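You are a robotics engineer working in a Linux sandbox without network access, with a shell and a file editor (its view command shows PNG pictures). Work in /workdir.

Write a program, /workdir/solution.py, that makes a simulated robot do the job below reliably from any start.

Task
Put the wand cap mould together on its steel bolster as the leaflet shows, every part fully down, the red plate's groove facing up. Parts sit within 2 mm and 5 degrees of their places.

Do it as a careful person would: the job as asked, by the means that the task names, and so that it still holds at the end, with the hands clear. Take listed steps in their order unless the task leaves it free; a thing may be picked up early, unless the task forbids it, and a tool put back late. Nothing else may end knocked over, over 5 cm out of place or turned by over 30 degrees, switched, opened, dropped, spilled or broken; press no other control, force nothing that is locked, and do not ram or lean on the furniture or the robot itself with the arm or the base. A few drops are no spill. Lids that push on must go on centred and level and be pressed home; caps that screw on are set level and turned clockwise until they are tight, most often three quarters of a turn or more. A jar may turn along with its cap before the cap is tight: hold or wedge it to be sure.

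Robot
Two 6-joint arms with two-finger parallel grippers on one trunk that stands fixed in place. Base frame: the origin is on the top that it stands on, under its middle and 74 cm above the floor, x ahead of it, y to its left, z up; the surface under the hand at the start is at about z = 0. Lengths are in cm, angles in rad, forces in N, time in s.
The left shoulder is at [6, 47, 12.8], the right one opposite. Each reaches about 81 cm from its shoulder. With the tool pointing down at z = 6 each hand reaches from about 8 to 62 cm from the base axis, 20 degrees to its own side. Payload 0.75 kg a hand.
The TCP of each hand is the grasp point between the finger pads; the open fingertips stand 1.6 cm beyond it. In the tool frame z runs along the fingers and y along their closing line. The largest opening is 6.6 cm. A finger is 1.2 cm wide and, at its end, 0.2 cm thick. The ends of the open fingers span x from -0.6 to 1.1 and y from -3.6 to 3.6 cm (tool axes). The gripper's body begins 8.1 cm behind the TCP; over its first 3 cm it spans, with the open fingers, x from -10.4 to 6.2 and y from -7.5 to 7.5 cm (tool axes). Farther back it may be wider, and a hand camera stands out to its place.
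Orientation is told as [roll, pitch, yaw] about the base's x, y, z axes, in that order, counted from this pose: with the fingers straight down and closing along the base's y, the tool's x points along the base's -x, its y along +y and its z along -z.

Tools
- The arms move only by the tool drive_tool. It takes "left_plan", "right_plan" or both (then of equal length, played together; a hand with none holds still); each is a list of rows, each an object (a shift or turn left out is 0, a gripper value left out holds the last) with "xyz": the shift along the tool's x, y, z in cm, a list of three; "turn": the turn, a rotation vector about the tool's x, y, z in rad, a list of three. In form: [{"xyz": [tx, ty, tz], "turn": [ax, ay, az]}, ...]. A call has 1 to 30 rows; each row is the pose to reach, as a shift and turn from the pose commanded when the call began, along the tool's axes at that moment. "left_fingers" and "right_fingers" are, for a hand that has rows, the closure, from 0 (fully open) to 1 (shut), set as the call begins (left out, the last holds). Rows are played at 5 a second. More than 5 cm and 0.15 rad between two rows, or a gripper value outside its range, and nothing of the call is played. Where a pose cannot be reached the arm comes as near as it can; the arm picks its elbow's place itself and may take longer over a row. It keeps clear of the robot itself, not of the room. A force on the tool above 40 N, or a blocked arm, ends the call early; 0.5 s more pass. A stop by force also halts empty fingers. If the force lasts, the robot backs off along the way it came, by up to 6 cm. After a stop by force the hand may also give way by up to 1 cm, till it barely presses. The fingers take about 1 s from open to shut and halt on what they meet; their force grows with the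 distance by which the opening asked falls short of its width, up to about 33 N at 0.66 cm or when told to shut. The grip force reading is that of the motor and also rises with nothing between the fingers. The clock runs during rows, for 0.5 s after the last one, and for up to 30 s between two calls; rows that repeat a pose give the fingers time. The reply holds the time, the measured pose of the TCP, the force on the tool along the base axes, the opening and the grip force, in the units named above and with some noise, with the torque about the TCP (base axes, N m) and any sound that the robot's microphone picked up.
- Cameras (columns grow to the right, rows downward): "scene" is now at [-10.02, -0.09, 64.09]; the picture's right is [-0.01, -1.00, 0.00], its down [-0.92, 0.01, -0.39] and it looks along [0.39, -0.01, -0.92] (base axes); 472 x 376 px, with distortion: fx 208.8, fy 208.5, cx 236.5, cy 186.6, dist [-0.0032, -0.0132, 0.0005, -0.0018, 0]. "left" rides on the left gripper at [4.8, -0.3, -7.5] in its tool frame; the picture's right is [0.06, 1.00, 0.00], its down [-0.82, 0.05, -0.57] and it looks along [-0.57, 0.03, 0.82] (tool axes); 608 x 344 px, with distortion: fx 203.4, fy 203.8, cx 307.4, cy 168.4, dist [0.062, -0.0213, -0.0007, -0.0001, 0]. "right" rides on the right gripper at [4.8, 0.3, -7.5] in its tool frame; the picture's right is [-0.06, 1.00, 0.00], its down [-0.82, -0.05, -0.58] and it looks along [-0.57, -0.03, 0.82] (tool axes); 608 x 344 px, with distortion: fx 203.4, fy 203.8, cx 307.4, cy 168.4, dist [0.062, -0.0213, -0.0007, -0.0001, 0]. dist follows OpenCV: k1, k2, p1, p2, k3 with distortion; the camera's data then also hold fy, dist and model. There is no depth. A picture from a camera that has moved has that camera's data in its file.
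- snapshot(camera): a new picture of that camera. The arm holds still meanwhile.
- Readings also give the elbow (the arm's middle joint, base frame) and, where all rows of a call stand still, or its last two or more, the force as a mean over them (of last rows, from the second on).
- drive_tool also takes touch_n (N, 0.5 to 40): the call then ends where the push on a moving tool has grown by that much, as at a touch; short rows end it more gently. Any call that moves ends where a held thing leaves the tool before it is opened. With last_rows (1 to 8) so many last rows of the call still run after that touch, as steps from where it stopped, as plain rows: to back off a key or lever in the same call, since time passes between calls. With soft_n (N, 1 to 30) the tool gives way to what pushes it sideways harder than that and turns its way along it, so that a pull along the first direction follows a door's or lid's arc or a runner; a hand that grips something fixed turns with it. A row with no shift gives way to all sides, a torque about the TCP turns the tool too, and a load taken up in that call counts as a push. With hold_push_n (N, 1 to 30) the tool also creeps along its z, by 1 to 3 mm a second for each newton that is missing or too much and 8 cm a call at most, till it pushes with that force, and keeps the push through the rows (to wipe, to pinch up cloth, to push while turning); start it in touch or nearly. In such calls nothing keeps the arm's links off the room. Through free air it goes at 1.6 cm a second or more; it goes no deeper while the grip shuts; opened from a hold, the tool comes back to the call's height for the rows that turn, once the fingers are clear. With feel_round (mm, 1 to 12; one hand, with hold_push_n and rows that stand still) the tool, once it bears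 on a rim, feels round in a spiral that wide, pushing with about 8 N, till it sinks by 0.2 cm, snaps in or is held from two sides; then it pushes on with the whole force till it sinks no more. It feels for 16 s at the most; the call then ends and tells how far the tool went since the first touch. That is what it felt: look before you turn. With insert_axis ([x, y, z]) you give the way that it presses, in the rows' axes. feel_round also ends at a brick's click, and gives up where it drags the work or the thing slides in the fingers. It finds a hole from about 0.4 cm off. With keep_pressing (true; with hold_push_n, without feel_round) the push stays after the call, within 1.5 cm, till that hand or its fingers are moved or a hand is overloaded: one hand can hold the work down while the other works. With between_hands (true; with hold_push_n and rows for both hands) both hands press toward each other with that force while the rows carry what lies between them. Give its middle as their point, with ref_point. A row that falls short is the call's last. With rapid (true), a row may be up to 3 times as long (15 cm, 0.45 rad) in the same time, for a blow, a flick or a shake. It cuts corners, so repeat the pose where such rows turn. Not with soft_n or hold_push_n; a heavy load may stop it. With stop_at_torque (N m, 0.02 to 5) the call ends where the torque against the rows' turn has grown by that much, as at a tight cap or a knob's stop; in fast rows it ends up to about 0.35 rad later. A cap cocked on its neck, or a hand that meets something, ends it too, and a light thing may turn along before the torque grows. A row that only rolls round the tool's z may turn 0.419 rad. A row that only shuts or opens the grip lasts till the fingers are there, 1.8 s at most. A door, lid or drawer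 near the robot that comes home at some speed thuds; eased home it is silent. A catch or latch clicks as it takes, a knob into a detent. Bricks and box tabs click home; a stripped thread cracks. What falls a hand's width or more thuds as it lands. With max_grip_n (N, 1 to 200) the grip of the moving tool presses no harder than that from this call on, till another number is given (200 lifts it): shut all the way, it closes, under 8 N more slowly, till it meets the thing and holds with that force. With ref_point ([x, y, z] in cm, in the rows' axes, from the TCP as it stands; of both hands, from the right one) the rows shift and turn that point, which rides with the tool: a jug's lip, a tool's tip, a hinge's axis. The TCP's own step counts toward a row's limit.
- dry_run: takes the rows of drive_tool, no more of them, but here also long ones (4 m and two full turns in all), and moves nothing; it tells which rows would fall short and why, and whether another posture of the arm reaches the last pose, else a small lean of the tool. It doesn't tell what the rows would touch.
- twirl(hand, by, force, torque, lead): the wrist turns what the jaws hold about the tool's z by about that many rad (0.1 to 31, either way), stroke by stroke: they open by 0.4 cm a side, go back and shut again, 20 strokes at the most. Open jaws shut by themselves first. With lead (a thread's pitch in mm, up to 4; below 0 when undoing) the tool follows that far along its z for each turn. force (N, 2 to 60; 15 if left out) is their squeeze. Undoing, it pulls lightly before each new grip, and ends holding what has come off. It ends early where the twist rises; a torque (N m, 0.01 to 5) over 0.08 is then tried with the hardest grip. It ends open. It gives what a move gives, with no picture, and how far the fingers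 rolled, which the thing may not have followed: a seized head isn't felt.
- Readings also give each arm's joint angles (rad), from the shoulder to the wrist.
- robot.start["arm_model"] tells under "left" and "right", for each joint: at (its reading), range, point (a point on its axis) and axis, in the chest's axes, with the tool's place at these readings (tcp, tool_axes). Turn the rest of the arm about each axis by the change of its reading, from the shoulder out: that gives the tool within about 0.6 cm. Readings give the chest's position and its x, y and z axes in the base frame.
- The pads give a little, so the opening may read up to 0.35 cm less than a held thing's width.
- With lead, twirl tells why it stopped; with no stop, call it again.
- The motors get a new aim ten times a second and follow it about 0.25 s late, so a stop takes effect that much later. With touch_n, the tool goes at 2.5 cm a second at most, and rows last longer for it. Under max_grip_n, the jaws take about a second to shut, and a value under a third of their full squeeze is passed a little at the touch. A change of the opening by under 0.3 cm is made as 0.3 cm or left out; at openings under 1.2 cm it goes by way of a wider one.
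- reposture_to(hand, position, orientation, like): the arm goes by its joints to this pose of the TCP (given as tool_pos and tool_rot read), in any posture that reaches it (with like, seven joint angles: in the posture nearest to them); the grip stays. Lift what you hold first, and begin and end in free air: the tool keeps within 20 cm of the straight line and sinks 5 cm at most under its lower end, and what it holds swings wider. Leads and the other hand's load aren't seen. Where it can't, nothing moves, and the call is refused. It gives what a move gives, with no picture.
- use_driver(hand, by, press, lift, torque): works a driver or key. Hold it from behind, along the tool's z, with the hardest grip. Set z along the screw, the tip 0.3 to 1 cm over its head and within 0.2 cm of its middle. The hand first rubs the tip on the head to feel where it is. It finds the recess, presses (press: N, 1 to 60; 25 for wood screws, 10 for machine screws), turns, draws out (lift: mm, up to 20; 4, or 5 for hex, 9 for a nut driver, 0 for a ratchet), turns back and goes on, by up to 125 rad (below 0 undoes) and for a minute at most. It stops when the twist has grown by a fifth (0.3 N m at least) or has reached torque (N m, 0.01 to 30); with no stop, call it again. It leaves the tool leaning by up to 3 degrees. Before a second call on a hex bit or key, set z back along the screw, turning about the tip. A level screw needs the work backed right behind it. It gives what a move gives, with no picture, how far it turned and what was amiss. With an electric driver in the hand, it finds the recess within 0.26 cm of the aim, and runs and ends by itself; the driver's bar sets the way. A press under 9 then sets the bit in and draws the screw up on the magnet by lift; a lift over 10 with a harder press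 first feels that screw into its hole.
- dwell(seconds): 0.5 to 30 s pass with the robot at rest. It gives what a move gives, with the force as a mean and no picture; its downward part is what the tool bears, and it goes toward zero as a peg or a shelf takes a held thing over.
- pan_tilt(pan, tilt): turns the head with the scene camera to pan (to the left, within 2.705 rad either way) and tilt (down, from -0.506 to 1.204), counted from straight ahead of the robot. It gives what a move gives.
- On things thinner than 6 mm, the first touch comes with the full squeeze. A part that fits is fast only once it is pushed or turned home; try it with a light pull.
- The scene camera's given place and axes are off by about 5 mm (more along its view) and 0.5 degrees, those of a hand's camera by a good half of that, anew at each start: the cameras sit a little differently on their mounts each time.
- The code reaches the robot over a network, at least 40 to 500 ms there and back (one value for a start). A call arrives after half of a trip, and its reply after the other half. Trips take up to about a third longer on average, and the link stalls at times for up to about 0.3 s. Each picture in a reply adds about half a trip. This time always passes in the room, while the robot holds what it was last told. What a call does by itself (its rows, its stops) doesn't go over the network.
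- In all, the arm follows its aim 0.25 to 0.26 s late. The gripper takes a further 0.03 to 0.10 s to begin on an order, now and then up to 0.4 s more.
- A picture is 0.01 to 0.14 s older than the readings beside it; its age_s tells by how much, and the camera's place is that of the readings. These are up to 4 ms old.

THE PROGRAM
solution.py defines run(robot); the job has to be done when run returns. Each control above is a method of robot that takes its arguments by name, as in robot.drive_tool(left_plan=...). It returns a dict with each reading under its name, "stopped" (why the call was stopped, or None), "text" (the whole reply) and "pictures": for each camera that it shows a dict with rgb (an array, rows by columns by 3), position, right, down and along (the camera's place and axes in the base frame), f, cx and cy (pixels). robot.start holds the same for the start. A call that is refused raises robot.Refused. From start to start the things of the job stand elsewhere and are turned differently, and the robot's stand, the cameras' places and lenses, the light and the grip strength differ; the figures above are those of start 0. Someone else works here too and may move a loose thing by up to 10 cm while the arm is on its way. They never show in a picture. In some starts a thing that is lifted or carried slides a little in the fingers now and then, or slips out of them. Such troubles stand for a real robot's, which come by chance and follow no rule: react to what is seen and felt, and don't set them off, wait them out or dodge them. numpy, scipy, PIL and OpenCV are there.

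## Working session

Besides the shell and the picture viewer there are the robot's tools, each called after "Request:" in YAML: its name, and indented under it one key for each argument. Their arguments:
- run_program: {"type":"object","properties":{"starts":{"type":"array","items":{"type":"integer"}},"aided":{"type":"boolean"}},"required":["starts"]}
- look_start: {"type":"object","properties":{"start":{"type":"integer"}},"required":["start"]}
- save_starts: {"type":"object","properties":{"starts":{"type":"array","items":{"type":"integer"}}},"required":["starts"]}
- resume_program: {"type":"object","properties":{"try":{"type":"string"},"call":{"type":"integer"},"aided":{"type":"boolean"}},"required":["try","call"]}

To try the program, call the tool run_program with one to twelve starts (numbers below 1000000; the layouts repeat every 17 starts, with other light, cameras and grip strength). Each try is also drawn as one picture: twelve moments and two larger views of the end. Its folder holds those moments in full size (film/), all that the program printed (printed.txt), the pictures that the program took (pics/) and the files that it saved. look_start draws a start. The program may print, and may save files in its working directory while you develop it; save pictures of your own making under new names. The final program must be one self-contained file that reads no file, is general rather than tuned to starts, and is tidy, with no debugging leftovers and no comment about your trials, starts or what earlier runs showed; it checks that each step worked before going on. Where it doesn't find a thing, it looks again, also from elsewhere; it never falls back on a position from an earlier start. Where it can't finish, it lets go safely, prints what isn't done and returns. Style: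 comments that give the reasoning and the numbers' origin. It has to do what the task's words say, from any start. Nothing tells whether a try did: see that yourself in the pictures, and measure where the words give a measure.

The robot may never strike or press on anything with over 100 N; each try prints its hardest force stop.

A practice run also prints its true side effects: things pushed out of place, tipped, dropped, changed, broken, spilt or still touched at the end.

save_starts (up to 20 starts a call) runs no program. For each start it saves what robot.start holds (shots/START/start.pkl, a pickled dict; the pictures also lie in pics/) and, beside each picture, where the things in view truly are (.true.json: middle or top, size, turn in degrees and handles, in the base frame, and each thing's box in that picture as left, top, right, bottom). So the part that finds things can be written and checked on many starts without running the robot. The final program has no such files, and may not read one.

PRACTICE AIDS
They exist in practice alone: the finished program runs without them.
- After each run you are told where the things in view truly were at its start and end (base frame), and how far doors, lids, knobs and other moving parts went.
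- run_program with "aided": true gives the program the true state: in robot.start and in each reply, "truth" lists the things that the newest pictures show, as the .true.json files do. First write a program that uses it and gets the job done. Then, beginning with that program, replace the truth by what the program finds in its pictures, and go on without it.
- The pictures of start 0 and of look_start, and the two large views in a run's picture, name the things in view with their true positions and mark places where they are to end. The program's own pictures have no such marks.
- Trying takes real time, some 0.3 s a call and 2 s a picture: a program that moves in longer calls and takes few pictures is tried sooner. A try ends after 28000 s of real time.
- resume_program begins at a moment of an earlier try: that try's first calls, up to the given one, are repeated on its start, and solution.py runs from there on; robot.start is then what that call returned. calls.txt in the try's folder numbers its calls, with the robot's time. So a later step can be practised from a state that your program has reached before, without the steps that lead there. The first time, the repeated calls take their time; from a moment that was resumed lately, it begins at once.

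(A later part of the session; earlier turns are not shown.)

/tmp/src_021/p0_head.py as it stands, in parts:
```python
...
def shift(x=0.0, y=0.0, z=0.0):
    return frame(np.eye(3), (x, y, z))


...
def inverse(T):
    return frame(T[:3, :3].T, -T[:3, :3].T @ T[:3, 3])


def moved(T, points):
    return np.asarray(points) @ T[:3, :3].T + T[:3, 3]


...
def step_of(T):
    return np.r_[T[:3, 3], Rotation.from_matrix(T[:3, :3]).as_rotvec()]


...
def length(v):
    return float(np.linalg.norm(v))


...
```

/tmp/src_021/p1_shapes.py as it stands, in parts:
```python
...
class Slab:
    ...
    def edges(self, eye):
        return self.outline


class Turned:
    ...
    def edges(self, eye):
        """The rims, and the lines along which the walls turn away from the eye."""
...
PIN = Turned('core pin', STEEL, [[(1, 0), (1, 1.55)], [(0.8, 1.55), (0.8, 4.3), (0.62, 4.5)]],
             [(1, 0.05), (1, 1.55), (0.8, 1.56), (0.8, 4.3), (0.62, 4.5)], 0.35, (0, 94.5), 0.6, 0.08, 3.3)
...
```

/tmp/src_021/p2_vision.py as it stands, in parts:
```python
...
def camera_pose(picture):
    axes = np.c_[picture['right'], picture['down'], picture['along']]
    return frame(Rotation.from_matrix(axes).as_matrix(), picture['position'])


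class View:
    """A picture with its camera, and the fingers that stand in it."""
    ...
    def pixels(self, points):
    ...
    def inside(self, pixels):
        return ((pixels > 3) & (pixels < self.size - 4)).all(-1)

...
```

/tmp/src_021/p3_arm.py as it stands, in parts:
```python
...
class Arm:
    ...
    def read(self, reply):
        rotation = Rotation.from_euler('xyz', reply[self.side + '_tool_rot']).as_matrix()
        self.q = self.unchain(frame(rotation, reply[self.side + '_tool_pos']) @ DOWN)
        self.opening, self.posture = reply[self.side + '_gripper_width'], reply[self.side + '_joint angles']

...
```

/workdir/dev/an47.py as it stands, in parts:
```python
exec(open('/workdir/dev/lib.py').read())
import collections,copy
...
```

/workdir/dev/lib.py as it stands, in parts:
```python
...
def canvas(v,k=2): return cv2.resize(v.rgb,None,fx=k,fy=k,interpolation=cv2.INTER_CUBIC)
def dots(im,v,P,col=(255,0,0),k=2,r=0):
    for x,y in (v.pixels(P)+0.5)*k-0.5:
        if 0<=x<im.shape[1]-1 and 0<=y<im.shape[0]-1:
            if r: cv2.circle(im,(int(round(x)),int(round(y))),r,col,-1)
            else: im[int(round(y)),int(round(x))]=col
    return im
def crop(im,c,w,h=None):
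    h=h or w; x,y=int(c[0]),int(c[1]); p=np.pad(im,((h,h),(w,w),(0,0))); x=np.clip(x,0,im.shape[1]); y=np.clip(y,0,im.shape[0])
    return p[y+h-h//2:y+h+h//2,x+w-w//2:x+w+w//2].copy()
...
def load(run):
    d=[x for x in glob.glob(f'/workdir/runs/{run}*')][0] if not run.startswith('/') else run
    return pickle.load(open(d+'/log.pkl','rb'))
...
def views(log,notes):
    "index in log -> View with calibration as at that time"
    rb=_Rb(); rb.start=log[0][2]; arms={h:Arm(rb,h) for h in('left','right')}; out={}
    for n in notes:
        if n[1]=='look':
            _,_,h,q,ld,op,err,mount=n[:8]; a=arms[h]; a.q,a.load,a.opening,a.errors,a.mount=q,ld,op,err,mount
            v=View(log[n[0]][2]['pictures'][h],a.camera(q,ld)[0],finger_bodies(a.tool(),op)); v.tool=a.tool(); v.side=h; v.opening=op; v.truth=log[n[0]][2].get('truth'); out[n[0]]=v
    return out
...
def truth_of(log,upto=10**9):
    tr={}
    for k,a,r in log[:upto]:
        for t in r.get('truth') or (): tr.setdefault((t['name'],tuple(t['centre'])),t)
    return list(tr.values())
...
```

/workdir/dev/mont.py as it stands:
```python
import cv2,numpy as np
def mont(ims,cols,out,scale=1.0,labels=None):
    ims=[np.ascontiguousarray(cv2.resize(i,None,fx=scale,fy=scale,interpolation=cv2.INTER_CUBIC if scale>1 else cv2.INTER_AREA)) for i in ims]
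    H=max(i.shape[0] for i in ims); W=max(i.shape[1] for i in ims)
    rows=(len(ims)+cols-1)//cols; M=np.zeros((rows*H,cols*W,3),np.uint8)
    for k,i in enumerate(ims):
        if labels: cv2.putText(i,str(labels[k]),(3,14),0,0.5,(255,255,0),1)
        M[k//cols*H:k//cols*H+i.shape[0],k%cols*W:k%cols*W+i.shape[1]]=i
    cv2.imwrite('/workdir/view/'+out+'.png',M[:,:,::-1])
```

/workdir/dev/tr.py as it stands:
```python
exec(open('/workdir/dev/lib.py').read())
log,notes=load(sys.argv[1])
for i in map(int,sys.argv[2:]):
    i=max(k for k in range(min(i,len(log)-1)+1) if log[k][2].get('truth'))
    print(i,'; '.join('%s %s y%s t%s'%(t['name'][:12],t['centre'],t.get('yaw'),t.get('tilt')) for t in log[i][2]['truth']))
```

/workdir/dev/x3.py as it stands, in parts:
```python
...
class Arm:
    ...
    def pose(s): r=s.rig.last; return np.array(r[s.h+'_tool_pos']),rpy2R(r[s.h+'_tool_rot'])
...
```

```bash
cd /workdir && ls runs | tail -30; df -h /workdir | tail -1; du -sh runs; export OMP_NUM_THREADS=1; python dev/show.py 021_start58 2>/dev/null | head -5; ls runs/021* -d
```

```text
018_start41
018_start44
018_start46
019_start36
019_start37
019_start38
019_start40
019_start42
019_start43
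019_start45
019_start47
019_start48
019_start49
019_start50
020_start40
020_start42
020_start43
020_start48
021_start51
021_start52
021_start53
021_start54
021_start55
021_start56
021_start57
021_start58
021_start59
021_start60
021_start61
021_start62
/dev/vda        252G  8.1G   74G  10% /
6.2G	runs
10 scene
10 scan leaflet 1.14 @[57.61 -3.7  13.53]t59
10 scan rack 1.51 @[ 34.5 -31.    0. ]t0
10 scan bolster 1.48 @[33. -4.  0.]t0
10 scan red plate 1.34 @[35.5 39.5  0.8]t0
runs/021_start51
runs/021_start52
runs/021_start53
runs/021_start54
runs/021_start55
runs/021_start56
runs/021_start57
runs/021_start58
runs/021_start59
runs/021_start60
runs/021_start61
runs/021_start62
```

```bash
cd /workdir && export OMP_NUM_THREADS=1; python dev/show.py 021_start58 280 700 -lower -cal -scan -mould | cut -c1-150 | awk '!( $2=="guess" && $(NF-1)<0.64)' | head -150; cat runs/021_start58/printed.txt
```

```text
281 fit slid core pin @[33.09 -1.84  1.38]t3 0.55 [ 0.34 -0.01 -0.44 -0.1  -3.13 -0.04]
281 fit grip core pin @[33.16 -2.02  0.77]t0 0.49 [ 0.15 -0.06  0.14 -0.23 -0.29 -0.08]
281 lowered core pin 0.08 0.10 [1.5999999999999999] @[ 0.25  0.04 -0.  ]t0
288 fit seat core pin @[33.07 -1.71  0.75]t1 0.65 [-0.03  0.   -0.05 -0.96  0.22  0.  ] 0.96
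288 plan core pin right @[ 30.92 -29.54   0.54]t0 @[0.48 0.36 4.09]t168
294 fit pre core pin @[ 30.57 -29.62   0.61]t0 0.54 [-0.35 -0.08  0.07 -0.    0.27 -0.19] 1.01
301 reached [-0.    0.   -0.12]
302 fit pre core pin @[ 30.74 -29.55   0.55]t0 0.72 [ 0.17  0.07 -0.06 -0.15  0.14 -4.72] 0.85
306 reached [-0.01 -0.06 -0.04]
307 shut core pin 1.50
312 fit grip core pin @[25.28 -9.49  4.81]t0 0.91 [-0.09 -0.    0.07  0.1   0.08  0.02]
324 fit grip core pin @[33.27 -4.36  0.64]t0 0.85 [-0.03  0.    0.05  0.02 -0.06  0.  ]
324 lowered core pin -0.08 0.10 [1.5999999999999999] @[ 0.05  0.   -0.13]t0
331 fit seat core pin @[33.17 -4.32  0.73]t1 0.77 [-0.01  0.02 -0.07 -1.36 -0.11  0.  ] 0.93
331 plan core pin right @[ 14.86 -25.33  -0.02]t0 @[0.5  0.32 4.09]t168
335 fit pre core pin @[ 14.76 -25.37  -0.02]t0 0.74 [-0.1  -0.04 -0.   -0.13  0.08 -0.21] 0.83
342 reached [0.04 0.03 0.05]
343 fit pre core pin @[ 14.78 -25.34  -0.03]t0 0.81 [ 0.02  0.03 -0.01  0.03  0.18  0.23] 0.91
344 shut core pin 1.47
347 trouble the right arm was stopped: stopped in row 13 (right hand): the held thing left the tool; the commanded pose is now the measured one
356 guess core pin @[ 22.89 -17.52   1.13]t95 0.68 0.00
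359 guess core pin @[ 22.89 -17.52   1.13]t95 0.72 0.05
359 guess core pin @[ 22.9  -17.39   1.11]t95 0.71 0.05
362 guess core pin @[ 22.91 -17.16   1.13]t94 0.78 0.09
362 guess core pin @[ 22.91 -17.14   1.13]t94 0.78 0.09
362 guess core pin @[ 22.9  -17.39   1.11]t95 0.74 0.09
362 guess core pin @[ 22.89 -17.52   1.13]t95 0.72 0.09
362 guess core pin @[ 27.21 -18.06   1.14]t94 0.69 0.09
365 guess core pin @[ 22.91 -17.14   1.13]t94 0.74 0.70
365 guess core pin @[ 22.91 -17.16   1.13]t94 0.74 0.70
365 guess core pin @[ 22.89 -17.52   1.13]t95 0.70 0.70
365 guess core pin @[ 27.21 -18.06   1.14]t94 0.69 0.71
365 guess core pin @[ 22.9  -17.39   1.11]t95 0.68 0.70
368 guess core pin @[ 22.91 -17.14   1.13]t94 0.74 0.70
368 guess core pin @[ 22.91 -17.16   1.13]t94 0.74 0.70
368 guess core pin @[ 22.89 -17.52   1.13]t95 0.70 0.70
368 guess core pin @[ 27.21 -18.06   1.14]t94 0.69 0.71
368 guess core pin @[ 22.9  -17.39   1.11]t95 0.68 0.70
372 guess core pin @[ 27.21 -18.06   1.14]t94 0.69 1.19
372 guess core pin @[ 22.91 -17.14   1.13]t94 0.68 1.14
372 guess core pin @[ 22.91 -17.16   1.13]t94 0.67 1.14
372 guess core pin @[ 22.89 -17.52   1.13]t95 0.66 1.14
376 guess core pin @[ 22.91 -17.14   1.13]t94 0.74 1.14
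376 guess core pin @[ 22.91 -17.16   1.13]t94 0.73 1.14
376 guess core pin @[ 22.89 -17.52   1.13]t95 0.71 1.14
376 guess core pin @[ 22.87 -17.42   1.12]t94 0.71 1.14
376 guess core pin @[ 22.9  -17.39   1.11]t95 0.70 1.14
376 guess core pin @[ 27.21 -18.06   1.14]t94 0.66 1.19
382 guess core pin @[ 22.91 -17.14   1.13]t94 0.74 1.14
382 guess core pin @[ 22.91 -17.16   1.13]t94 0.73 1.14
382 guess core pin @[ 22.89 -17.52   1.13]t95 0.71 1.14
382 guess core pin @[ 22.87 -17.42   1.12]t94 0.71 1.14
382 guess core pin @[ 22.9  -17.39   1.11]t95 0.70 1.14
382 guess core pin @[ 27.21 -18.06   1.14]t94 0.66 1.19
385 guess core pin @[ 22.91 -17.14   1.13]t94 0.74 1.14
385 guess core pin @[ 22.91 -17.16   1.13]t94 0.73 1.14
385 guess core pin @[ 22.89 -17.52   1.13]t95 0.71 1.14
385 guess core pin @[ 22.87 -17.42   1.12]t94 0.71 1.14
385 guess core pin @[ 22.9  -17.39   1.11]t95 0.70 1.14
385 guess core pin @[ 27.21 -18.06   1.14]t94 0.66 1.19
388 guess core pin @[ 22.91 -17.14   1.13]t94 0.74 1.14
388 guess core pin @[ 22.91 -17.16   1.13]t94 0.73 1.14
388 guess core pin @[ 22.89 -17.52   1.13]t95 0.71 1.14
388 guess core pin @[ 22.87 -17.42   1.12]t94 0.71 1.14
388 guess core pin @[ 22.9  -17.39   1.11]t95 0.70 1.14
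388 guess core pin @[ 27.21 -18.06   1.14]t94 0.66 1.19
391 guess core pin @[ 22.91 -17.14   1.13]t94 0.74 1.14
391 guess core pin @[ 22.91 -17.16   1.13]t94 0.73 1.14
391 guess core pin @[ 22.89 -17.52   1.13]t95 0.71 1.14
391 guess core pin @[ 22.87 -17.42   1.12]t94 0.71 1.14
391 guess core pin @[27.8  15.39  1.91]t95 0.71 0.00
391 guess core pin @[27.8  15.39  1.91]t95 0.71 0.00
391 guess core pin @[ 22.9  -17.39   1.11]t95 0.70 1.14
391 guess core pin @[ 27.21 -18.06   1.14]t94 0.66 1.19
394 guess core pin @[ 22.91 -17.14   1.13]t94 0.74 1.14
394 guess core pin @[ 22.91 -17.16   1.13]t94 0.73 1.14
394 guess core pin @[ 22.89 -17.52   1.13]t95 0.71 1.14
394 guess core pin @[ 22.87 -17.42   1.12]t94 0.71 1.14
394 guess core pin @[ 22.9  -17.39   1.11]t95 0.70 1.14
394 guess core pin @[ 27.21 -18.06   1.14]t94 0.66 1.19
394 guess core pin @[27.8  15.39  1.91]t95 0.65 0.72
394 guess core pin @[27.8  15.39  1.91]t95 0.65 0.72
394 guess core pin @[39.28 15.4   1.92]t94 0.64 0.65
397 guess core pin @[ 22.91 -17.14   1.13]t94 0.74 1.14
397 guess core pin @[ 22.91 -17.16   1.13]t94 0.73 1.14
397 guess core pin @[ 22.89 -17.52   1.13]t95 0.71 1.14
397 guess core pin @[ 22.87 -17.42   1.12]t94 0.71 1.14
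397 guess core pin @[27.8  15.39  1.91]t95 0.70 0.72
397 guess core pin @[27.8  15.39  1.91]t95 0.70 0.72
397 guess core pin @[ 22.9  -17.39   1.11]t95 0.70 1.14
397 guess core pin @[39.28 15.4   1.92]t94 0.69 0.65
397 guess core pin @[ 27.21 -18.06   1.14]t94 0.66 1.19
400 guess core pin @[27.8  15.39  1.91]t95 0.74 1.04
400 guess core pin @[27.8  15.39  1.91]t95 0.74 1.04
400 guess core pin @[ 22.91 -17.14   1.13]t94 0.74 1.14
400 guess core pin @[ 22.91 -17.16   1.13]t94 0.73 1.14
400 guess core pin @[ 22.89 -17.52   1.13]t95 0.71 1.14
400 guess core pin @[ 22.87 -17.42   1.12]t94 0.71 1.14
400 guess core pin @[ 22.9  -17.39   1.11]t95 0.70 1.14
400 guess core pin @[39.28 15.4   1.92]t94 0.69 0.85
400 guess core pin @[ 27.21 -18.06   1.14]t94 0.66 1.19
406 guess core pin @[27.8  15.39  1.91]t95 0.74 1.04
406 guess core pin @[27.8  15.39  1.91]t95 0.74 1.04
406 guess core pin @[39.28 15.4   1.92]t94 0.69 0.85
406 guess core pin @[ 22.89 -17.52   1.13]t95 0.69 1.50
406 guess core pin @[ 22.91 -17.14   1.13]t94 0.66 1.50
406 guess core pin @[ 22.87 -17.42   1.12]t94 0.65 1.50
406 guess core pin @[ 22.91 -17.16   1.13]t94 0.65 1.50
406 guess core pin @[ 22.9  -17.39   1.11]t95 0.64 1.50
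409 guess core pin @[27.8  15.39  1.91]t95 0.74 1.04
409 guess core pin @[27.8  15.39  1.91]t95 0.74 1.04
409 guess core pin @[39.28 15.4   1.92]t94 0.69 0.85
409 guess core pin @[ 22.89 -17.52   1.13]t95 0.69 1.50
409 guess core pin @[ 22.91 -17.14   1.13]t94 0.66 1.50
409 guess core pin @[ 22.87 -17.42   1.12]t94 0.65 1.50
409 guess core pin @[ 22.91 -17.16   1.13]t94 0.65 1.50
409 guess core pin @[ 22.9  -17.39   1.11]t95 0.64 1.50
413 guess core pin @[27.8  15.39  1.91]t95 0.74 1.04
413 guess core pin @[27.8  15.39  1.91]t95 0.74 1.04
413 guess core pin @[39.28 15.4   1.92]t94 0.69 0.85
413 guess core pin @[ 22.89 -17.52   1.13]t95 0.67 1.50
417 guess core pin @[27.8  15.39  1.91]t95 0.74 1.04
417 guess core pin @[27.8  15.39  1.91]t95 0.74 1.04
417 guess core pin @[39.28 15.4   1.92]t94 0.69 0.85
417 guess core pin @[ 22.89 -17.52   1.13]t95 0.67 1.50
421 guess core pin @[27.7  13.58  0.01]t0 0.76 1.04
421 guess core pin @[27.8  15.39  1.91]t95 0.72 1.04
421 guess core pin @[27.8  15.39  1.91]t95 0.72 1.04
421 guess core pin @[ 22.89 -17.52   1.13]t95 0.68 1.50
421 guess core pin @[ 22.91 -17.14   1.13]t94 0.66 1.50
421 guess core pin @[ 22.87 -17.42   1.12]t94 0.66 1.50
421 guess core pin @[ 22.91 -17.16   1.13]t94 0.65 1.50
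421 guess core pin @[ 22.9  -17.39   1.11]t95 0.65 1.50
421 guess core pin @[39.28 15.4   1.92]t94 0.64 0.85
424 guess core pin @[27.7  13.58  0.01]t0 0.76 1.04
424 guess core pin @[27.8  15.39  1.91]t95 0.74 1.04
424 guess core pin @[27.8  15.39  1.91]t95 0.74 1.04
424 guess core pin @[39.28 15.4   1.92]t94 0.69 0.85
424 guess core pin @[ 22.89 -17.52   1.13]t95 0.66 1.50
424 guess core pin @[ 22.87 -17.42   1.12]t94 0.65 1.50
424 guess core pin @[ 22.9  -17.39   1.11]t95 0.64 1.50
424 guess core pin @[ 22.91 -17.14   1.13]t94 0.64 1.50
427 guess core pin @[27.7  13.58  0.01]t0 0.76 1.04
427 guess core pin @[27.8  15.39  1.91]t95 0.74 1.04
427 guess core pin @[27.8  15.39  1.91]t95 0.74 1.04
427 guess core pin @[39.28 15.4   1.92]t94 0.69 0.85
427 guess core pin @[ 22.89 -17.52   1.13]t95 0.66 1.50
427 guess core pin @[ 22.87 -17.42   1.12]t94 0.65 1.50
427 guess core pin @[ 22.9  -17.39   1.11]t95 0.64 1.50
427 guess core pin @[ 22.91 -17.14   1.13]t94 0.64 1.50
core pin: the right arm was stopped: stopped in row 13 (right hand): the held thing left the tool; the commanded pose is now the measured one
core pin: the core pin cannot be gripped as it lies
core pin: the core pin is not where it was
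core pin: no core pin is to be found
core pin: the core pin cannot be gripped as it lies
core pin: the core pin cannot be gripped as it lies
core pin: no core pin is to be found
core pin: the core pin is not where it was
core pin: the core pin is not where it was
core pin: no grip takes the core pin where it has to go
Not done: core pin, gold plate, silver plate, guide bush, guide bush, red plate, blue plate, sprue bush, locating ring
real 2501 s, cpu 1143 s
```

```bash
cd /workdir && export OMP_NUM_THREADS=1; cat > dev/an48.py <<'E'
exec(open('/workdir/dev/lib.py').read())
log,notes=load('021_start58'); V=views(log,notes)
g=[n for n in notes if n[1]=='guess' and n[0]==365]
for n in g: print(n[2],n[3][:3,3],n[3][:3,2],n[4])
print([t for t in truth_of(log[340:420]) if 'pin' in t['name']])
ims=[];lab=[]
P=g[0][3]
for i,v in V.items():
    if 348<i<430:
        c=v.pixels(np.array([24.5,-18.1,1.0]))
        if v.inside(c) and length(v.pose[:3,3]-(24.5,-18.1,1))<40:
            k=5; im=canvas(v,k); a=crop(im,c*k,300,300); e=v.edges(PIN,P,[]); dots(im,v,moved(P,e[:,:3]),(255,0,0),k,1)
            ims+= [a,crop(im,c*k,300,300)]; lab+=[str(i),'%.0f'%length(v.pose[:3,3]-(24.5,-18.1,1))]
mont(ims,6,'a',1,lab)
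E
python dev/an48.py
```

```text
core pin [ 22.915 -17.144   1.132] [ 0.946 -0.315 -0.078] 0.7425892296166733
core pin [ 22.91  -17.163   1.131] [ 0.947 -0.311 -0.078] 0.7411678727372054
core pin [ 22.894 -17.523   1.131] [ 0.971 -0.224 -0.079] 0.7006088918621817
core pin [ 27.209 -18.057   1.143] [-0.977  0.2   -0.078] 0.6882833774100449
core pin [ 22.899 -17.393   1.114] [ 0.964 -0.252 -0.079] 0.6799356917259906
[{'name': 'core pin', 'centre': [32.6, 0.6, 3.1], 'size': [2.0, 2.0, 4.5], 'yaw': -147.0, 'tilt': 0, 'foot_top_z': [0.8, 5.3]}, {'name': 'core pin', 'centre': [32.7, -2.0, 3.1], 'size': [2.0, 2.0, 4.5], 'yaw': 118.0, 'tilt': 0, 'foot_top_z': [0.8, 5.3]}, {'name': 'core pin', 'centre': [32.7, -4.6, 3.1], 'size': [2.0, 2.0, 4.5], 'yaw': 173.0, 'tilt': 0, 'foot_top_z': [0.8, 5.3]}, {'name': 'core pin', 'centre': [14.1, -25.5, 2.3], 'size': [2.0, 2.0, 4.5], 'yaw': -30.0, 'tilt': 0, 'foot_top_z': [0.0, 4.5]}, {'name': 'core pin', 'centre': [14.2, -25.6, 2.2], 'size': [2.0, 2.0, 4.5], 'yaw': -30.0, 'tilt': 0, 'foot_top_z': [0.0, 4.5]}, {'name': 'core pin', 'centre': [13.9, -25.6, 5.8], 'size': [2.0, 2.0, 4.5], 'yaw': -30.0, 'tilt': 1, 'foot_top_z': [3.5, 8.1]}, {'name': 'core pin', 'centre': [24.5, -18.1, 0.9], 'size': [2.0, 2.0, 4.5], 'yaw': 86.0, 'tilt': 95, 'foot_top_z': [-0.5, 2.4]}]
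```

View /workdir/view/a.png

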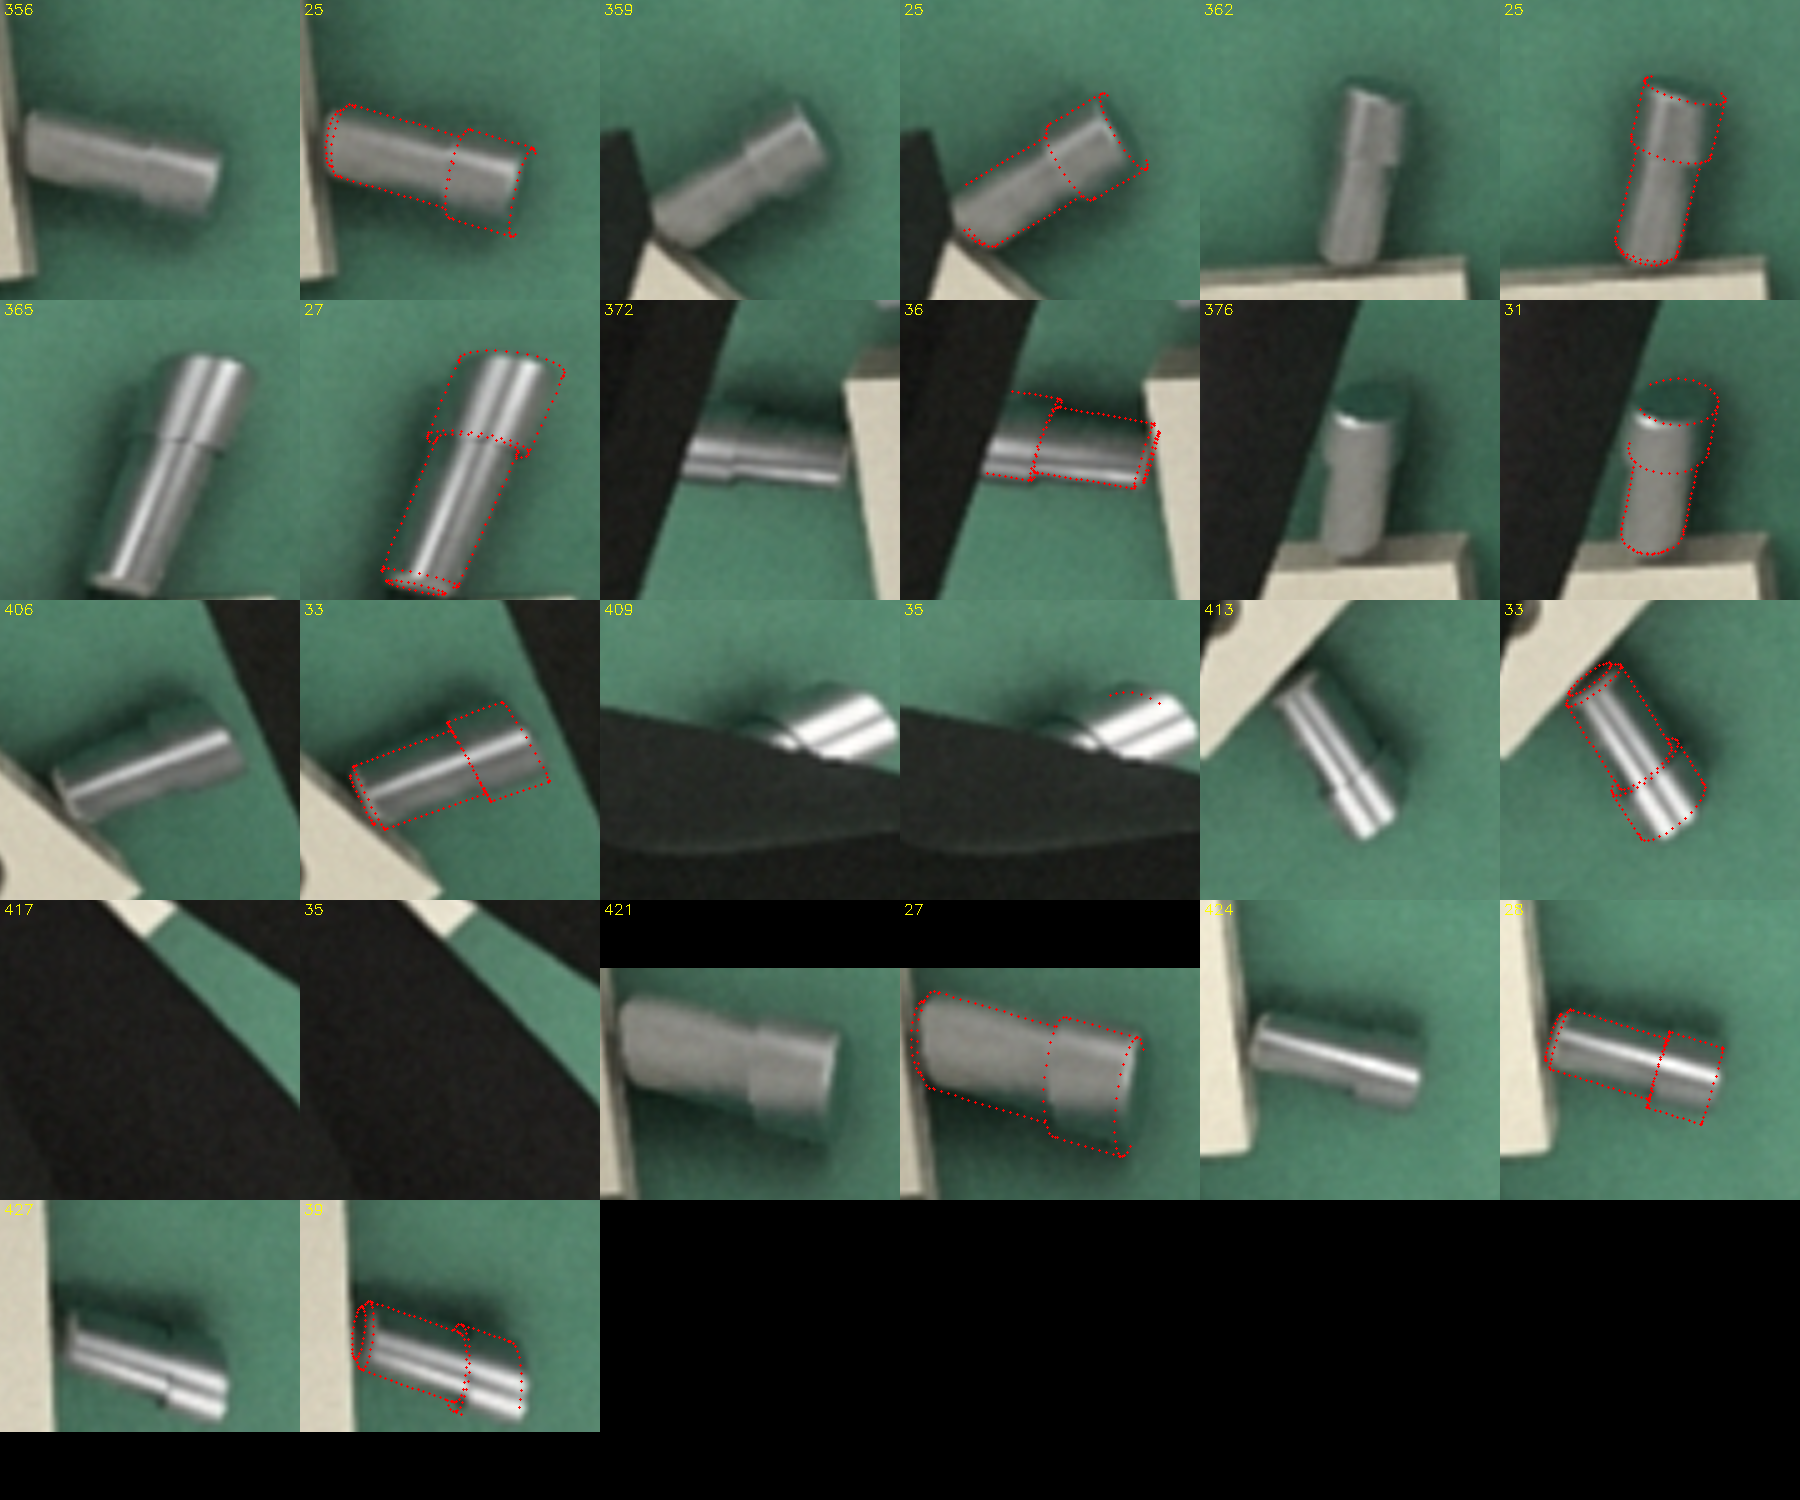

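```bash
cd /workdir && export OMP_NUM_THREADS=1; cat runs/021_start53/printed.txt; python dev/show.py 021_start53 0 9999 -lower -cal -scan -mould -guess | grep -n -E "trouble|bush" | cut -c1-170 | head -60
```

```text
guide bush: the right arm was stopped: stopped in row 10 (right hand): the held thing left the tool; the commanded pose is now the measured one
guide bush: no guide bush is to be found
guide bush: no guide bush is to be found
guide bush: no guide bush is to be found
The mould is assembled.
real 1740 s, cpu 221 s
78:423 plan guide bush left @[39.13  1.41 -0.03]t0 @[-0.07  0.59  2.59]t168
79:427 fit pre guide bush @[39.31  1.43  0.01]t0 0.59 [ 0.18  0.02  0.05  0.03 -0.   -0.04] 0.93
81:435 fit pre guide bush @[39.3   1.43 -0.02]t0 0.65 [-0.01  0.   -0.03  0.1   0.07  0.06] 0.88
82:436 shut guide bush 1.65
83:442 fit grip guide bush @[36.41  8.54 10.39]t1 0.87 [-0.05 -0.02 -0.02  0.08 -0.84  0.03]
84:459 fit grip guide bush @[28.49  8.22  4.84]t1 0.76 [ 0.03  0.02 -0.11  0.03 -0.06 -0.01]
85:459 lowered guide bush 1.30 1.48 [4.4, 2.1999999999999997] @[-0.03 -0.05  1.42]t0
86:477 pressed guide bush -0.19 1.28
87:482 fit seat guide bush @[28.27  8.31  3.4 ]t0 0.38 [0. 0. 0. 0. 0. 0.] [0.38 0.16 0.07 0.04 0.03 0.01 0.01 0.01 0.  ]
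88:482 plan guide bush right @[ 36.53 -24.29   0.6 ]t0 @[0.48 0.35 2.59]t168
89:489 fit pre guide bush @[ 36.47 -24.39   0.61]t0 0.58 [-0.06 -0.09  0.01 -0.   -0.01 -0.01] 0.88
91:496 fit pre guide bush @[ 36.38 -24.4    0.63]t0 0.64 [-0.09 -0.01  0.02  0.    0.    0.01] 0.87
92:497 shut guide bush 1.65
93:498 trouble the right arm was stopped: stopped in row 10 (right hand): the held thing left the tool; the commanded pose is now the measured one
94:607 trouble no guide bush is to be found
95:728 trouble no guide bush is to be found
96:847 trouble no guide bush is to be found
97:896 plan guide bush right @[ 36.85 -24.73   0.59]t0 @[0.5  0.33 2.59]t168
98:900 fit pre guide bush @[ 36.98 -24.62   0.62]t0 0.67 [ 0.12  0.11  0.03  0.01 -0.01  0.06] 0.69
100:910 fit pre guide bush @[ 36.86 -24.37   0.55]t0 0.73 [-0.11  0.26 -0.07  0.   -0.02  1.97] 0.75
102:915 shut guide bush 1.65
103:920 fit grip guide bush @[37.02 -4.59 10.52]t1 0.82 [-0.07 -0.02 -0.08 -0.08 -0.62 -0.01]
104:936 fit slid guide bush @[29.13 -4.74  5.26]t7 0.71 [ 0.17  0.03 -0.24  0.09  7.23  0.  ]
105:936 fit grip guide bush @[29.14 -5.06  5.04]t0 0.57 [-0.01  0.   -0.05  0.03  0.2   0.  ]
106:936 lowered guide bush 1.58 1.88 [4.4, 2.1999999999999997] @[-0.06 -0.03  1.62]t0
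107:953 pressed guide bush -0.07 1.33
108:959 fit seat guide bush @[29.03 -4.96  3.4 ]t0 0.40 [0. 0. 0. 0. 0. 0.] [0.4  0.08 0.02 0.01 0.01 0.01 0.01 0.01 0.  ]
132:1051 plan sprue bush right @[ 24.36 -35.17  -0.05]t0 @[0.55 0.23 3.04]t168
133:1057 fit pre sprue bush @[ 24.48 -34.79  -0.1 ]t0 0.75 [ 0.15  0.37 -0.06 -0.   -0.01 -4.4 ] 0.89
135:1064 fit pre sprue bush @[ 24.56 -34.78  -0.21]t0 0.82 [ 0.08  0.01 -0.11 -0.01 -0.05  4.28] 0.87
136:1065 shut sprue bush 2.26
137:1070 fit grip sprue bush @[20.99 -3.77 10.83]t0 0.83 [-0.07 -0.02  0.    0.03 -0.54  0.02]
138:1083 fit grip sprue bush @[28.78  2.21  7.82]t2 0.77 [ 0.01  0.01 -0.05  0.03  0.09  0.  ]
139:1083 lowered sprue bush 0.80 0.11 [1.2999999999999998] @[-0.33  0.11  0.85]t2
140:1087 fit grip sprue bush @[36.57  2.43 10.81]t0 0.86 [ 0.01 -0.   -0.01  0.09 -0.2   0.02]
141:1098 fit grip sprue bush @[28.66  1.73  6.58]t0 0.91 [-0.    0.01 -0.03  0.04 -0.08  0.  ]
142:1098 lowered sprue bush -0.32 0.12 [1.2999999999999998] @[ 0.14  0.05 -0.29]t0
143:1105 fit seat sprue bush @[28.65  1.85  6.63]t2 0.89 [-0.02  0.1  -0.07  2.42  0.47  0.  ] 0.75
```

```bash
cd /workdir && export OMP_NUM_THREADS=1; python dev/show.py 021_start53 498 900 -lower -cal -scan -mould | cut -c1-100 | awk 'NR<25 || NR%12==0' | head -60; python dev/tr.py 021_start53 497 520 | cut -c1-600; cat > dev/an49.py <<'E'
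exec(open('/workdir/dev/lib.py').read())
log,notes=load('021_start53'); V=views(log,notes)
ims=[];lab=[]
P=shift(36.6,-24.5,0.6)
for i,v in V.items():
    if 490<i<620 or 880<i<905:
        c=v.pixels(np.array([36.6,-24.5,1.7]))
        if v.inside(c) and length(v.pose[:3,3]-(36.6,-24.5,1.7))<38:
            k=5; im=canvas(v,k); a=crop(im,c*k,250,250)
            ims+= [a]; lab+=['%d %.0f'%(i,length(v.pose[:3,3]-(36.6,-24.5,1.7)))]
mont(ims,7,'a',1,lab)
E
python dev/an49.py
```

```text
498 trouble the right arm was stopped: stopped in row 10 (right hand): the held thing left the tool;
507 guess guide bush @[ 37.01 -25.51   0.59]t0 0.57 0.00
510 guess guide bush @[ 37.01 -25.51   0.59]t0 0.65 0.36
510 guess guide bush @[ 37.22 -25.23   2.2 ]t90 0.61 0.38
513 guess guide bush @[ 36.82 -24.82   0.59]t0 0.68 0.36
513 guess guide bush @[ 37.01 -25.51   0.59]t0 0.66 0.36
513 guess guide bush @[ 37.22 -25.23   2.2 ]t90 0.66 0.38
516 guess guide bush @[ 36.82 -24.82   0.59]t0 0.68 0.36
516 guess guide bush @[ 37.01 -25.51   0.59]t0 0.66 0.36
516 guess guide bush @[ 37.22 -25.23   2.2 ]t90 0.66 0.38
519 guess guide bush @[ 36.82 -24.82   0.59]t0 0.69 0.66
519 guess guide bush @[ 37.01 -25.51   0.59]t0 0.67 0.67
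519 guess guide bush @[ 37.02 -25.16   0.6 ]t0 0.66 0.66
519 guess guide bush @[ 37.22 -25.23   2.2 ]t90 0.56 0.70
522 guess guide bush @[ 36.82 -24.82   0.59]t0 0.69 0.80
522 guess guide bush @[ 37.01 -25.51   0.59]t0 0.67 0.81
522 guess guide bush @[ 37.02 -25.16   0.6 ]t0 0.66 0.80
526 guess guide bush @[ 36.82 -24.82   0.59]t0 0.69 0.80
526 guess guide bush @[ 37.01 -25.51   0.59]t0 0.67 0.81
526 guess guide bush @[ 37.02 -25.16   0.6 ]t0 0.66 0.80
529 guess guide bush @[ 36.82 -24.82   0.59]t0 0.69 0.80
529 guess guide bush @[ 37.01 -25.51   0.59]t0 0.67 0.81
529 guess guide bush @[ 37.02 -25.16   0.6 ]t0 0.66 0.80
532 guess guide bush @[ 36.82 -24.82   0.59]t0 0.69 0.80
547 guess guide bush @[ 36.82 -24.82   0.59]t0 0.69 0.80
560 guess guide bush @[ 36.82 -24.82   0.59]t0 0.69 0.80
568 guess guide bush @[ 37.01 -25.51   0.59]t0 0.67 0.84
575 guess guide bush @[ 37.43 -24.91   2.23]t90 0.57 1.60
581 guess guide bush @[ 36.49 -24.09   0.59]t0 0.55 1.54
588 guess guide bush @[ 36.49 -24.09   0.59]t0 0.55 1.54
599 guess guide bush @[ 36.49 -24.09   0.59]t0 0.56 1.54
607 guess guide bush @[ 36.49 -24.09   0.59]t0 0.57 1.54
649 guess guide bush @[ 36.84 -24.91   0.59]t0 0.71 1.40
666 guess guide bush @[ 36.84 -24.91   0.59]t0 0.72 1.40
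675 guess guide bush @[ 36.83 -24.88   0.61]t0 0.70 1.41
682 guess guide bush @[37.83 31.37  1.65]t90 0.60 0.84
694 guess guide bush @[ 36.84 -24.91   0.59]t0 0.72 1.40
704 guess guide bush @[ 36.84 -24.91   0.59]t0 0.74 1.40
708 guess guide bush @[37.74 31.24  1.63]t90 0.62 0.71
712 guess guide bush @[ 37.38 -24.73   2.23]t90 0.61 1.34
721 guess guide bush @[ 36.83 -24.88   0.61]t0 0.70 1.29
724 guess guide bush @[ 36.87 -24.76   0.6 ]t0 0.70 1.29
728 guess guide bush @[37.74 31.24  1.63]t90 0.64 0.44
728 guess guide bush @[39.92 31.53  1.65]t90 0.61 0.43
745 guess guide bush @[ 36.73 -24.51   0.58]t0 0.68 1.04
757 guess guide bush @[ 36.73 -24.51   0.58]t0 0.68 1.04
766 guess guide bush @[ 36.86 -24.8    0.61]t0 0.70 1.04
772 guess guide bush @[21.55 17.38  1.64]t90 0.58 1.23
784 guess guide bush @[ 36.59 -24.4    0.6 ]t0 0.67 1.04
793 guess guide bush @[ 36.75 -24.44   0.59]t0 0.69 1.09
800 guess guide bush @[ 36.85 -24.78   0.61]t0 0.71 1.21
809 guess guide bush @[ 36.85 -24.78   0.61]t0 0.71 1.21
817 guess guide bush @[ 36.85 -24.78   0.61]t0 0.71 1.21
824 guess guide bush @[ 36.85 -24.78   0.61]t0 0.67 1.21
832 guess guide bush @[ 36.85 -24.78   0.61]t0 0.67 1.21
843 guess guide bush @[ 36.75 -24.44   0.59]t0 0.66 1.22
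847 guess guide bush @[ 36.86 -24.8    0.61]t0 0.67 1.22
857 guess guide bush @[ 36.82 -24.57   0.58]t0 0.74 0.30
863 guess guide bush @[ 37.22 -24.89   2.23]t90 0.57 1.07
876 guess guide bush @[ 36.85 -24.73   0.59]t0 0.76 0.30
497 mould bolste [29.2, 1.1, 1.2] y-87.0 t0; gold strippe [29.2, 1.1, 2.9] y93.0 t0; silver cavit [29.2, 1.0, 4.5] y93.0 t0; red runner p [34.0, 44.6, 2.1] y-5.0 t0; blue top pla [32.6, 27.7, 2.3] y-5.0 t0; core pin [29.4, -2.8, 3.1] y102.0 t0; core pin [29.3, -0.2, 3.1] y-56.0 t0; core pin [29.0, 5.0, 3.1] y-54.0 t0; core pin [29.2, 2.4, 3.1] y-114.0 t0; guide pillar [28.9, 7.8, 4.3] y80.0 t1; guide bush [36.8, -25.0, 1.7] y-90.0 t0; guide pillar [29.6, -5.7, 4.3] y-31.0 t0; guide bush [28.9, 7.8, 4.5] y93.0 t0; sprue bush [24.5, -35.6, 1.4] y-176.0 t0; locating rin [42.8, -35.0, 0.6] y-80.0 
520 mould bolste [29.2, 1.1, 1.2] y-87.0 t0; gold strippe [29.2, 1.1, 2.9] y93.0 t0; silver cavit [29.2, 1.0, 4.5] y93.0 t0; red runner p [34.0, 44.6, 2.1] y-5.0 t0; blue top pla [32.6, 27.7, 2.3] y-5.0 t0; core pin [29.4, -2.8, 3.1] y102.0 t0; core pin [29.3, -0.2, 3.1] y-56.0 t0; core pin [29.0, 5.0, 3.1] y-54.0 t0; core pin [29.2, 2.4, 3.1] y-114.0 t0; guide pillar [28.9, 7.8, 4.3] y80.0 t1; guide bush [36.9, -25.2, 1.9] y-98.0 t31; guide pillar [29.6, -5.7, 4.3] y-31.0 t0; guide bush [28.9, 7.8, 4.5] y93.0 t0; sprue bush [24.5, -35.6, 1.4] y-176.0 t0; locating rin [42.8, -35.0, 0.6] y-80.0
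```

View /workdir/view/a.png

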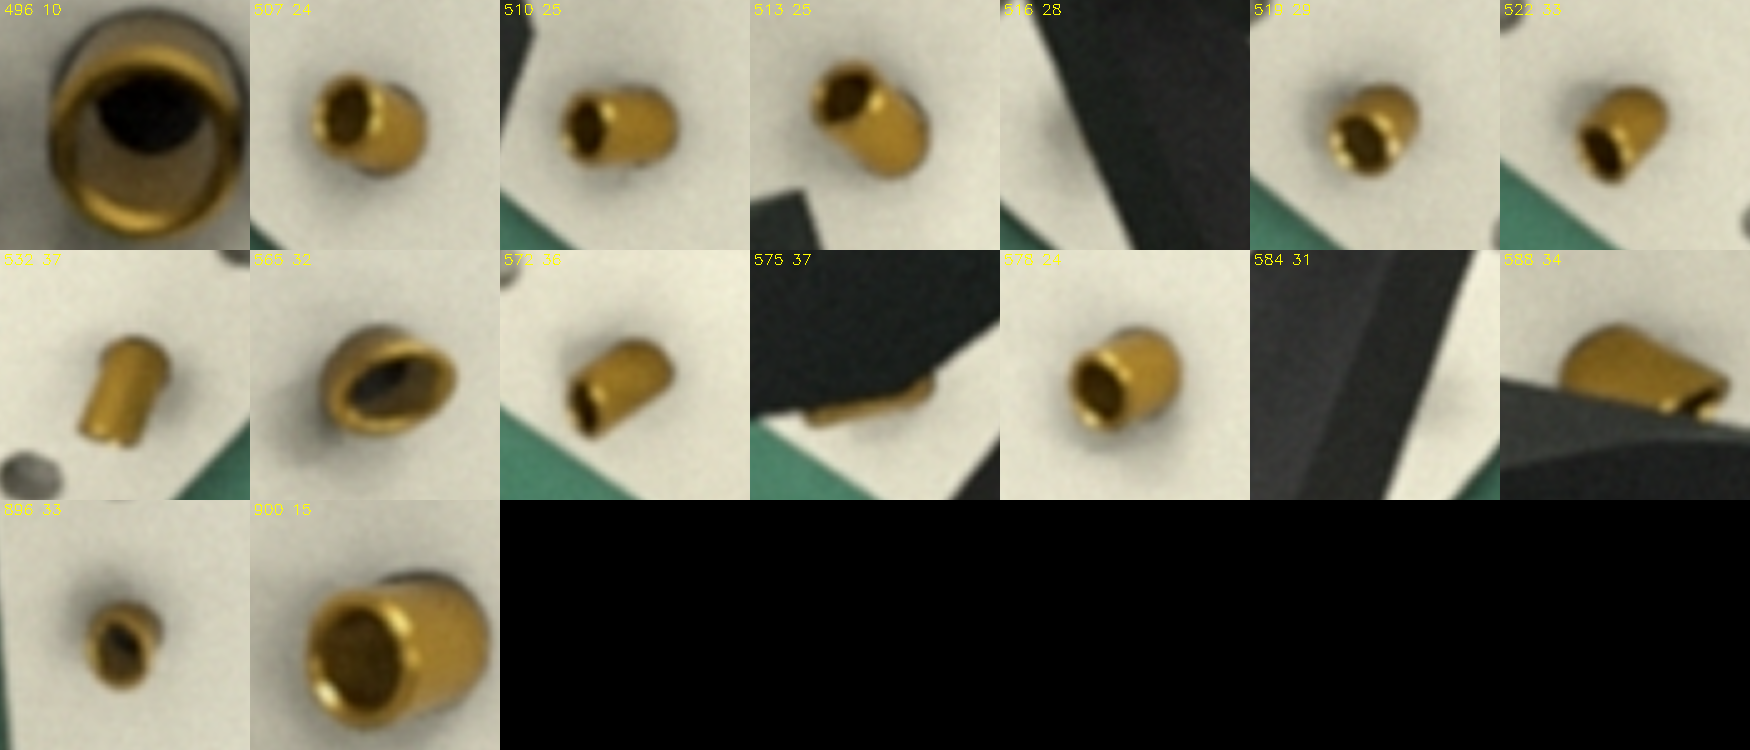

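```bash
cd /workdir && export OMP_NUM_THREADS=1; python dev/show.py 021_start58 340 1400 -lower -cal -scan -mould -guess | cut -c1-170 | head -40; python - <<'E'
exec(open('/workdir/dev/lib.py').read())
for r in sorted(glob.glob('/workdir/runs/02*')+glob.glob('/workdir/runs/019*')):
    log,notes=load(r); print(r[-12:],[n[0] for n in notes if n[1]=='scene'],[i for i,l in enumerate(log) if l[0]!='snapshot' and 'scene' in l[2].get('pictures',{})][:5])
E
```

```text
342 reached [0.04 0.03 0.05]
343 fit pre core pin @[ 14.78 -25.34  -0.03]t0 0.81 [ 0.02  0.03 -0.01  0.03  0.18  0.23] 0.91
344 shut core pin 1.47
347 trouble the right arm was stopped: stopped in row 13 (right hand): the held thing left the tool; the commanded pose is now the measured one
439 trouble the core pin cannot be gripped as it lies
445 scene
490 plan core pin right @[ 22.58 -17.39   1.09]t95 @[-0.9   0.    2.88]t90
495 fit pre core pin @[ 22.55 -17.38   1.15]t95 0.49 [-0.06 -0.   -0.04 -0.7   0.01 -0.06] 0.50
495 trouble the core pin is not where it was
620 trouble no core pin is to be found
669 trouble the core pin cannot be gripped as it lies
676 scene
703 trouble the core pin cannot be gripped as it lies
710 scene
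829 trouble no core pin is to be found
870 plan core pin left @[27.83 15.2   2.77]t94 @[-0.96 -0.    3.04]t100
875 fit pre core pin @[27.17 15.5   2.76]t94 0.39 [-0.01  0.69  0.21 -3.68  0.   -0.29] 0.39
875 trouble the core pin is not where it was
885 plan core pin left @[28.74 15.18  2.74]t94 @[-0.9  -0.    2.88]t90
888 fit pre core pin @[29.25 15.18  2.73]t94 0.47 [ 0.   -0.51  0.02 -2.43 -0.   -0.19] 0.47
888 trouble the core pin is not where it was
898 plan core pin left @[28.86 15.17  2.75]t94 @[-0.9  -0.    2.88]t90
901 fit pre core pin @[28.59 15.91  2.78]t94 0.56 [-0.09  0.29  0.73 -2.08 -0.01 -0.16] 0.56
901 trouble no grip takes the core pin where it has to go
347 drive_tool {'stopped': 'stopped in row 13 (right hand): the held thing left the tool; the commanded pose is now the measured one'}
/019_start36 [10, 388] [0]
/019_start37 [10, 730] [0]
/019_start38 [10] [0]
/019_start40 [10] [0]
/019_start42 [10] [0]
/019_start43 [10] [0]
/019_start45 [10] [0]
/019_start47 [9] [0]
/019_start48 [10] [0]
/019_start49 [9] [0]
/019_start50 [10] [0]
/020_start40 [10] [0]
/020_start42 [10] [0]
/020_start43 [10] [0]
/020_start48 [10] [0]
/021_start51 [10] [0]
/021_start52 [10] [0]
/021_start53 [10] [0]
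/021_start54 [10, 700, 711, 722, 733, 744, 755, 766, 777, 788] [0]
/021_start55 [10, 385] [0]
/021_start56 [10] [0]
/021_start57 [10, 633] [0]
/021_start58 [10, 445, 676, 710] [0]
/021_start59 [10] [0]
/021_start60 [10] [0]
/021_start61 [10] [0]
/021_start62 [9] [0]
```

```bash
cd /workdir && export OMP_NUM_THREADS=1; cat > dev/an50.py <<'E'
exec(open('/workdir/dev/lib.py').read())
ims=[];lab=[]
for r,a,b in (('021_start58',10,445),('021_start57',10,633)):
    log,notes=load(r)
    A,B=(View(log[i][2]['pictures']['scene'],camera_pose(log[i][2]['pictures']['scene'])) for i in (a,b))
    print(step_of(inverse(A.pose)@B.pose))
    d=np.linalg.norm(A.log-B.log,axis=2)
    print(np.percentile(d,[50,90,95]))
    ims+=[canvas(A,2),canvas(B,2),cv2.resize(np.dstack([np.clip(d*600,0,255).astype(np.uint8)]*3),None,fx=2,fy=2)]; lab+=['a','b','d']
mont(ims,3,'a',0.7,lab)
E
python dev/an50.py
```

```text
[0. 0. 0. 0. 0. 0.]
[0.027 0.069 0.093]
[0. 0. 0. 0. 0. 0.]
[0.018 0.06  0.18 ]
```

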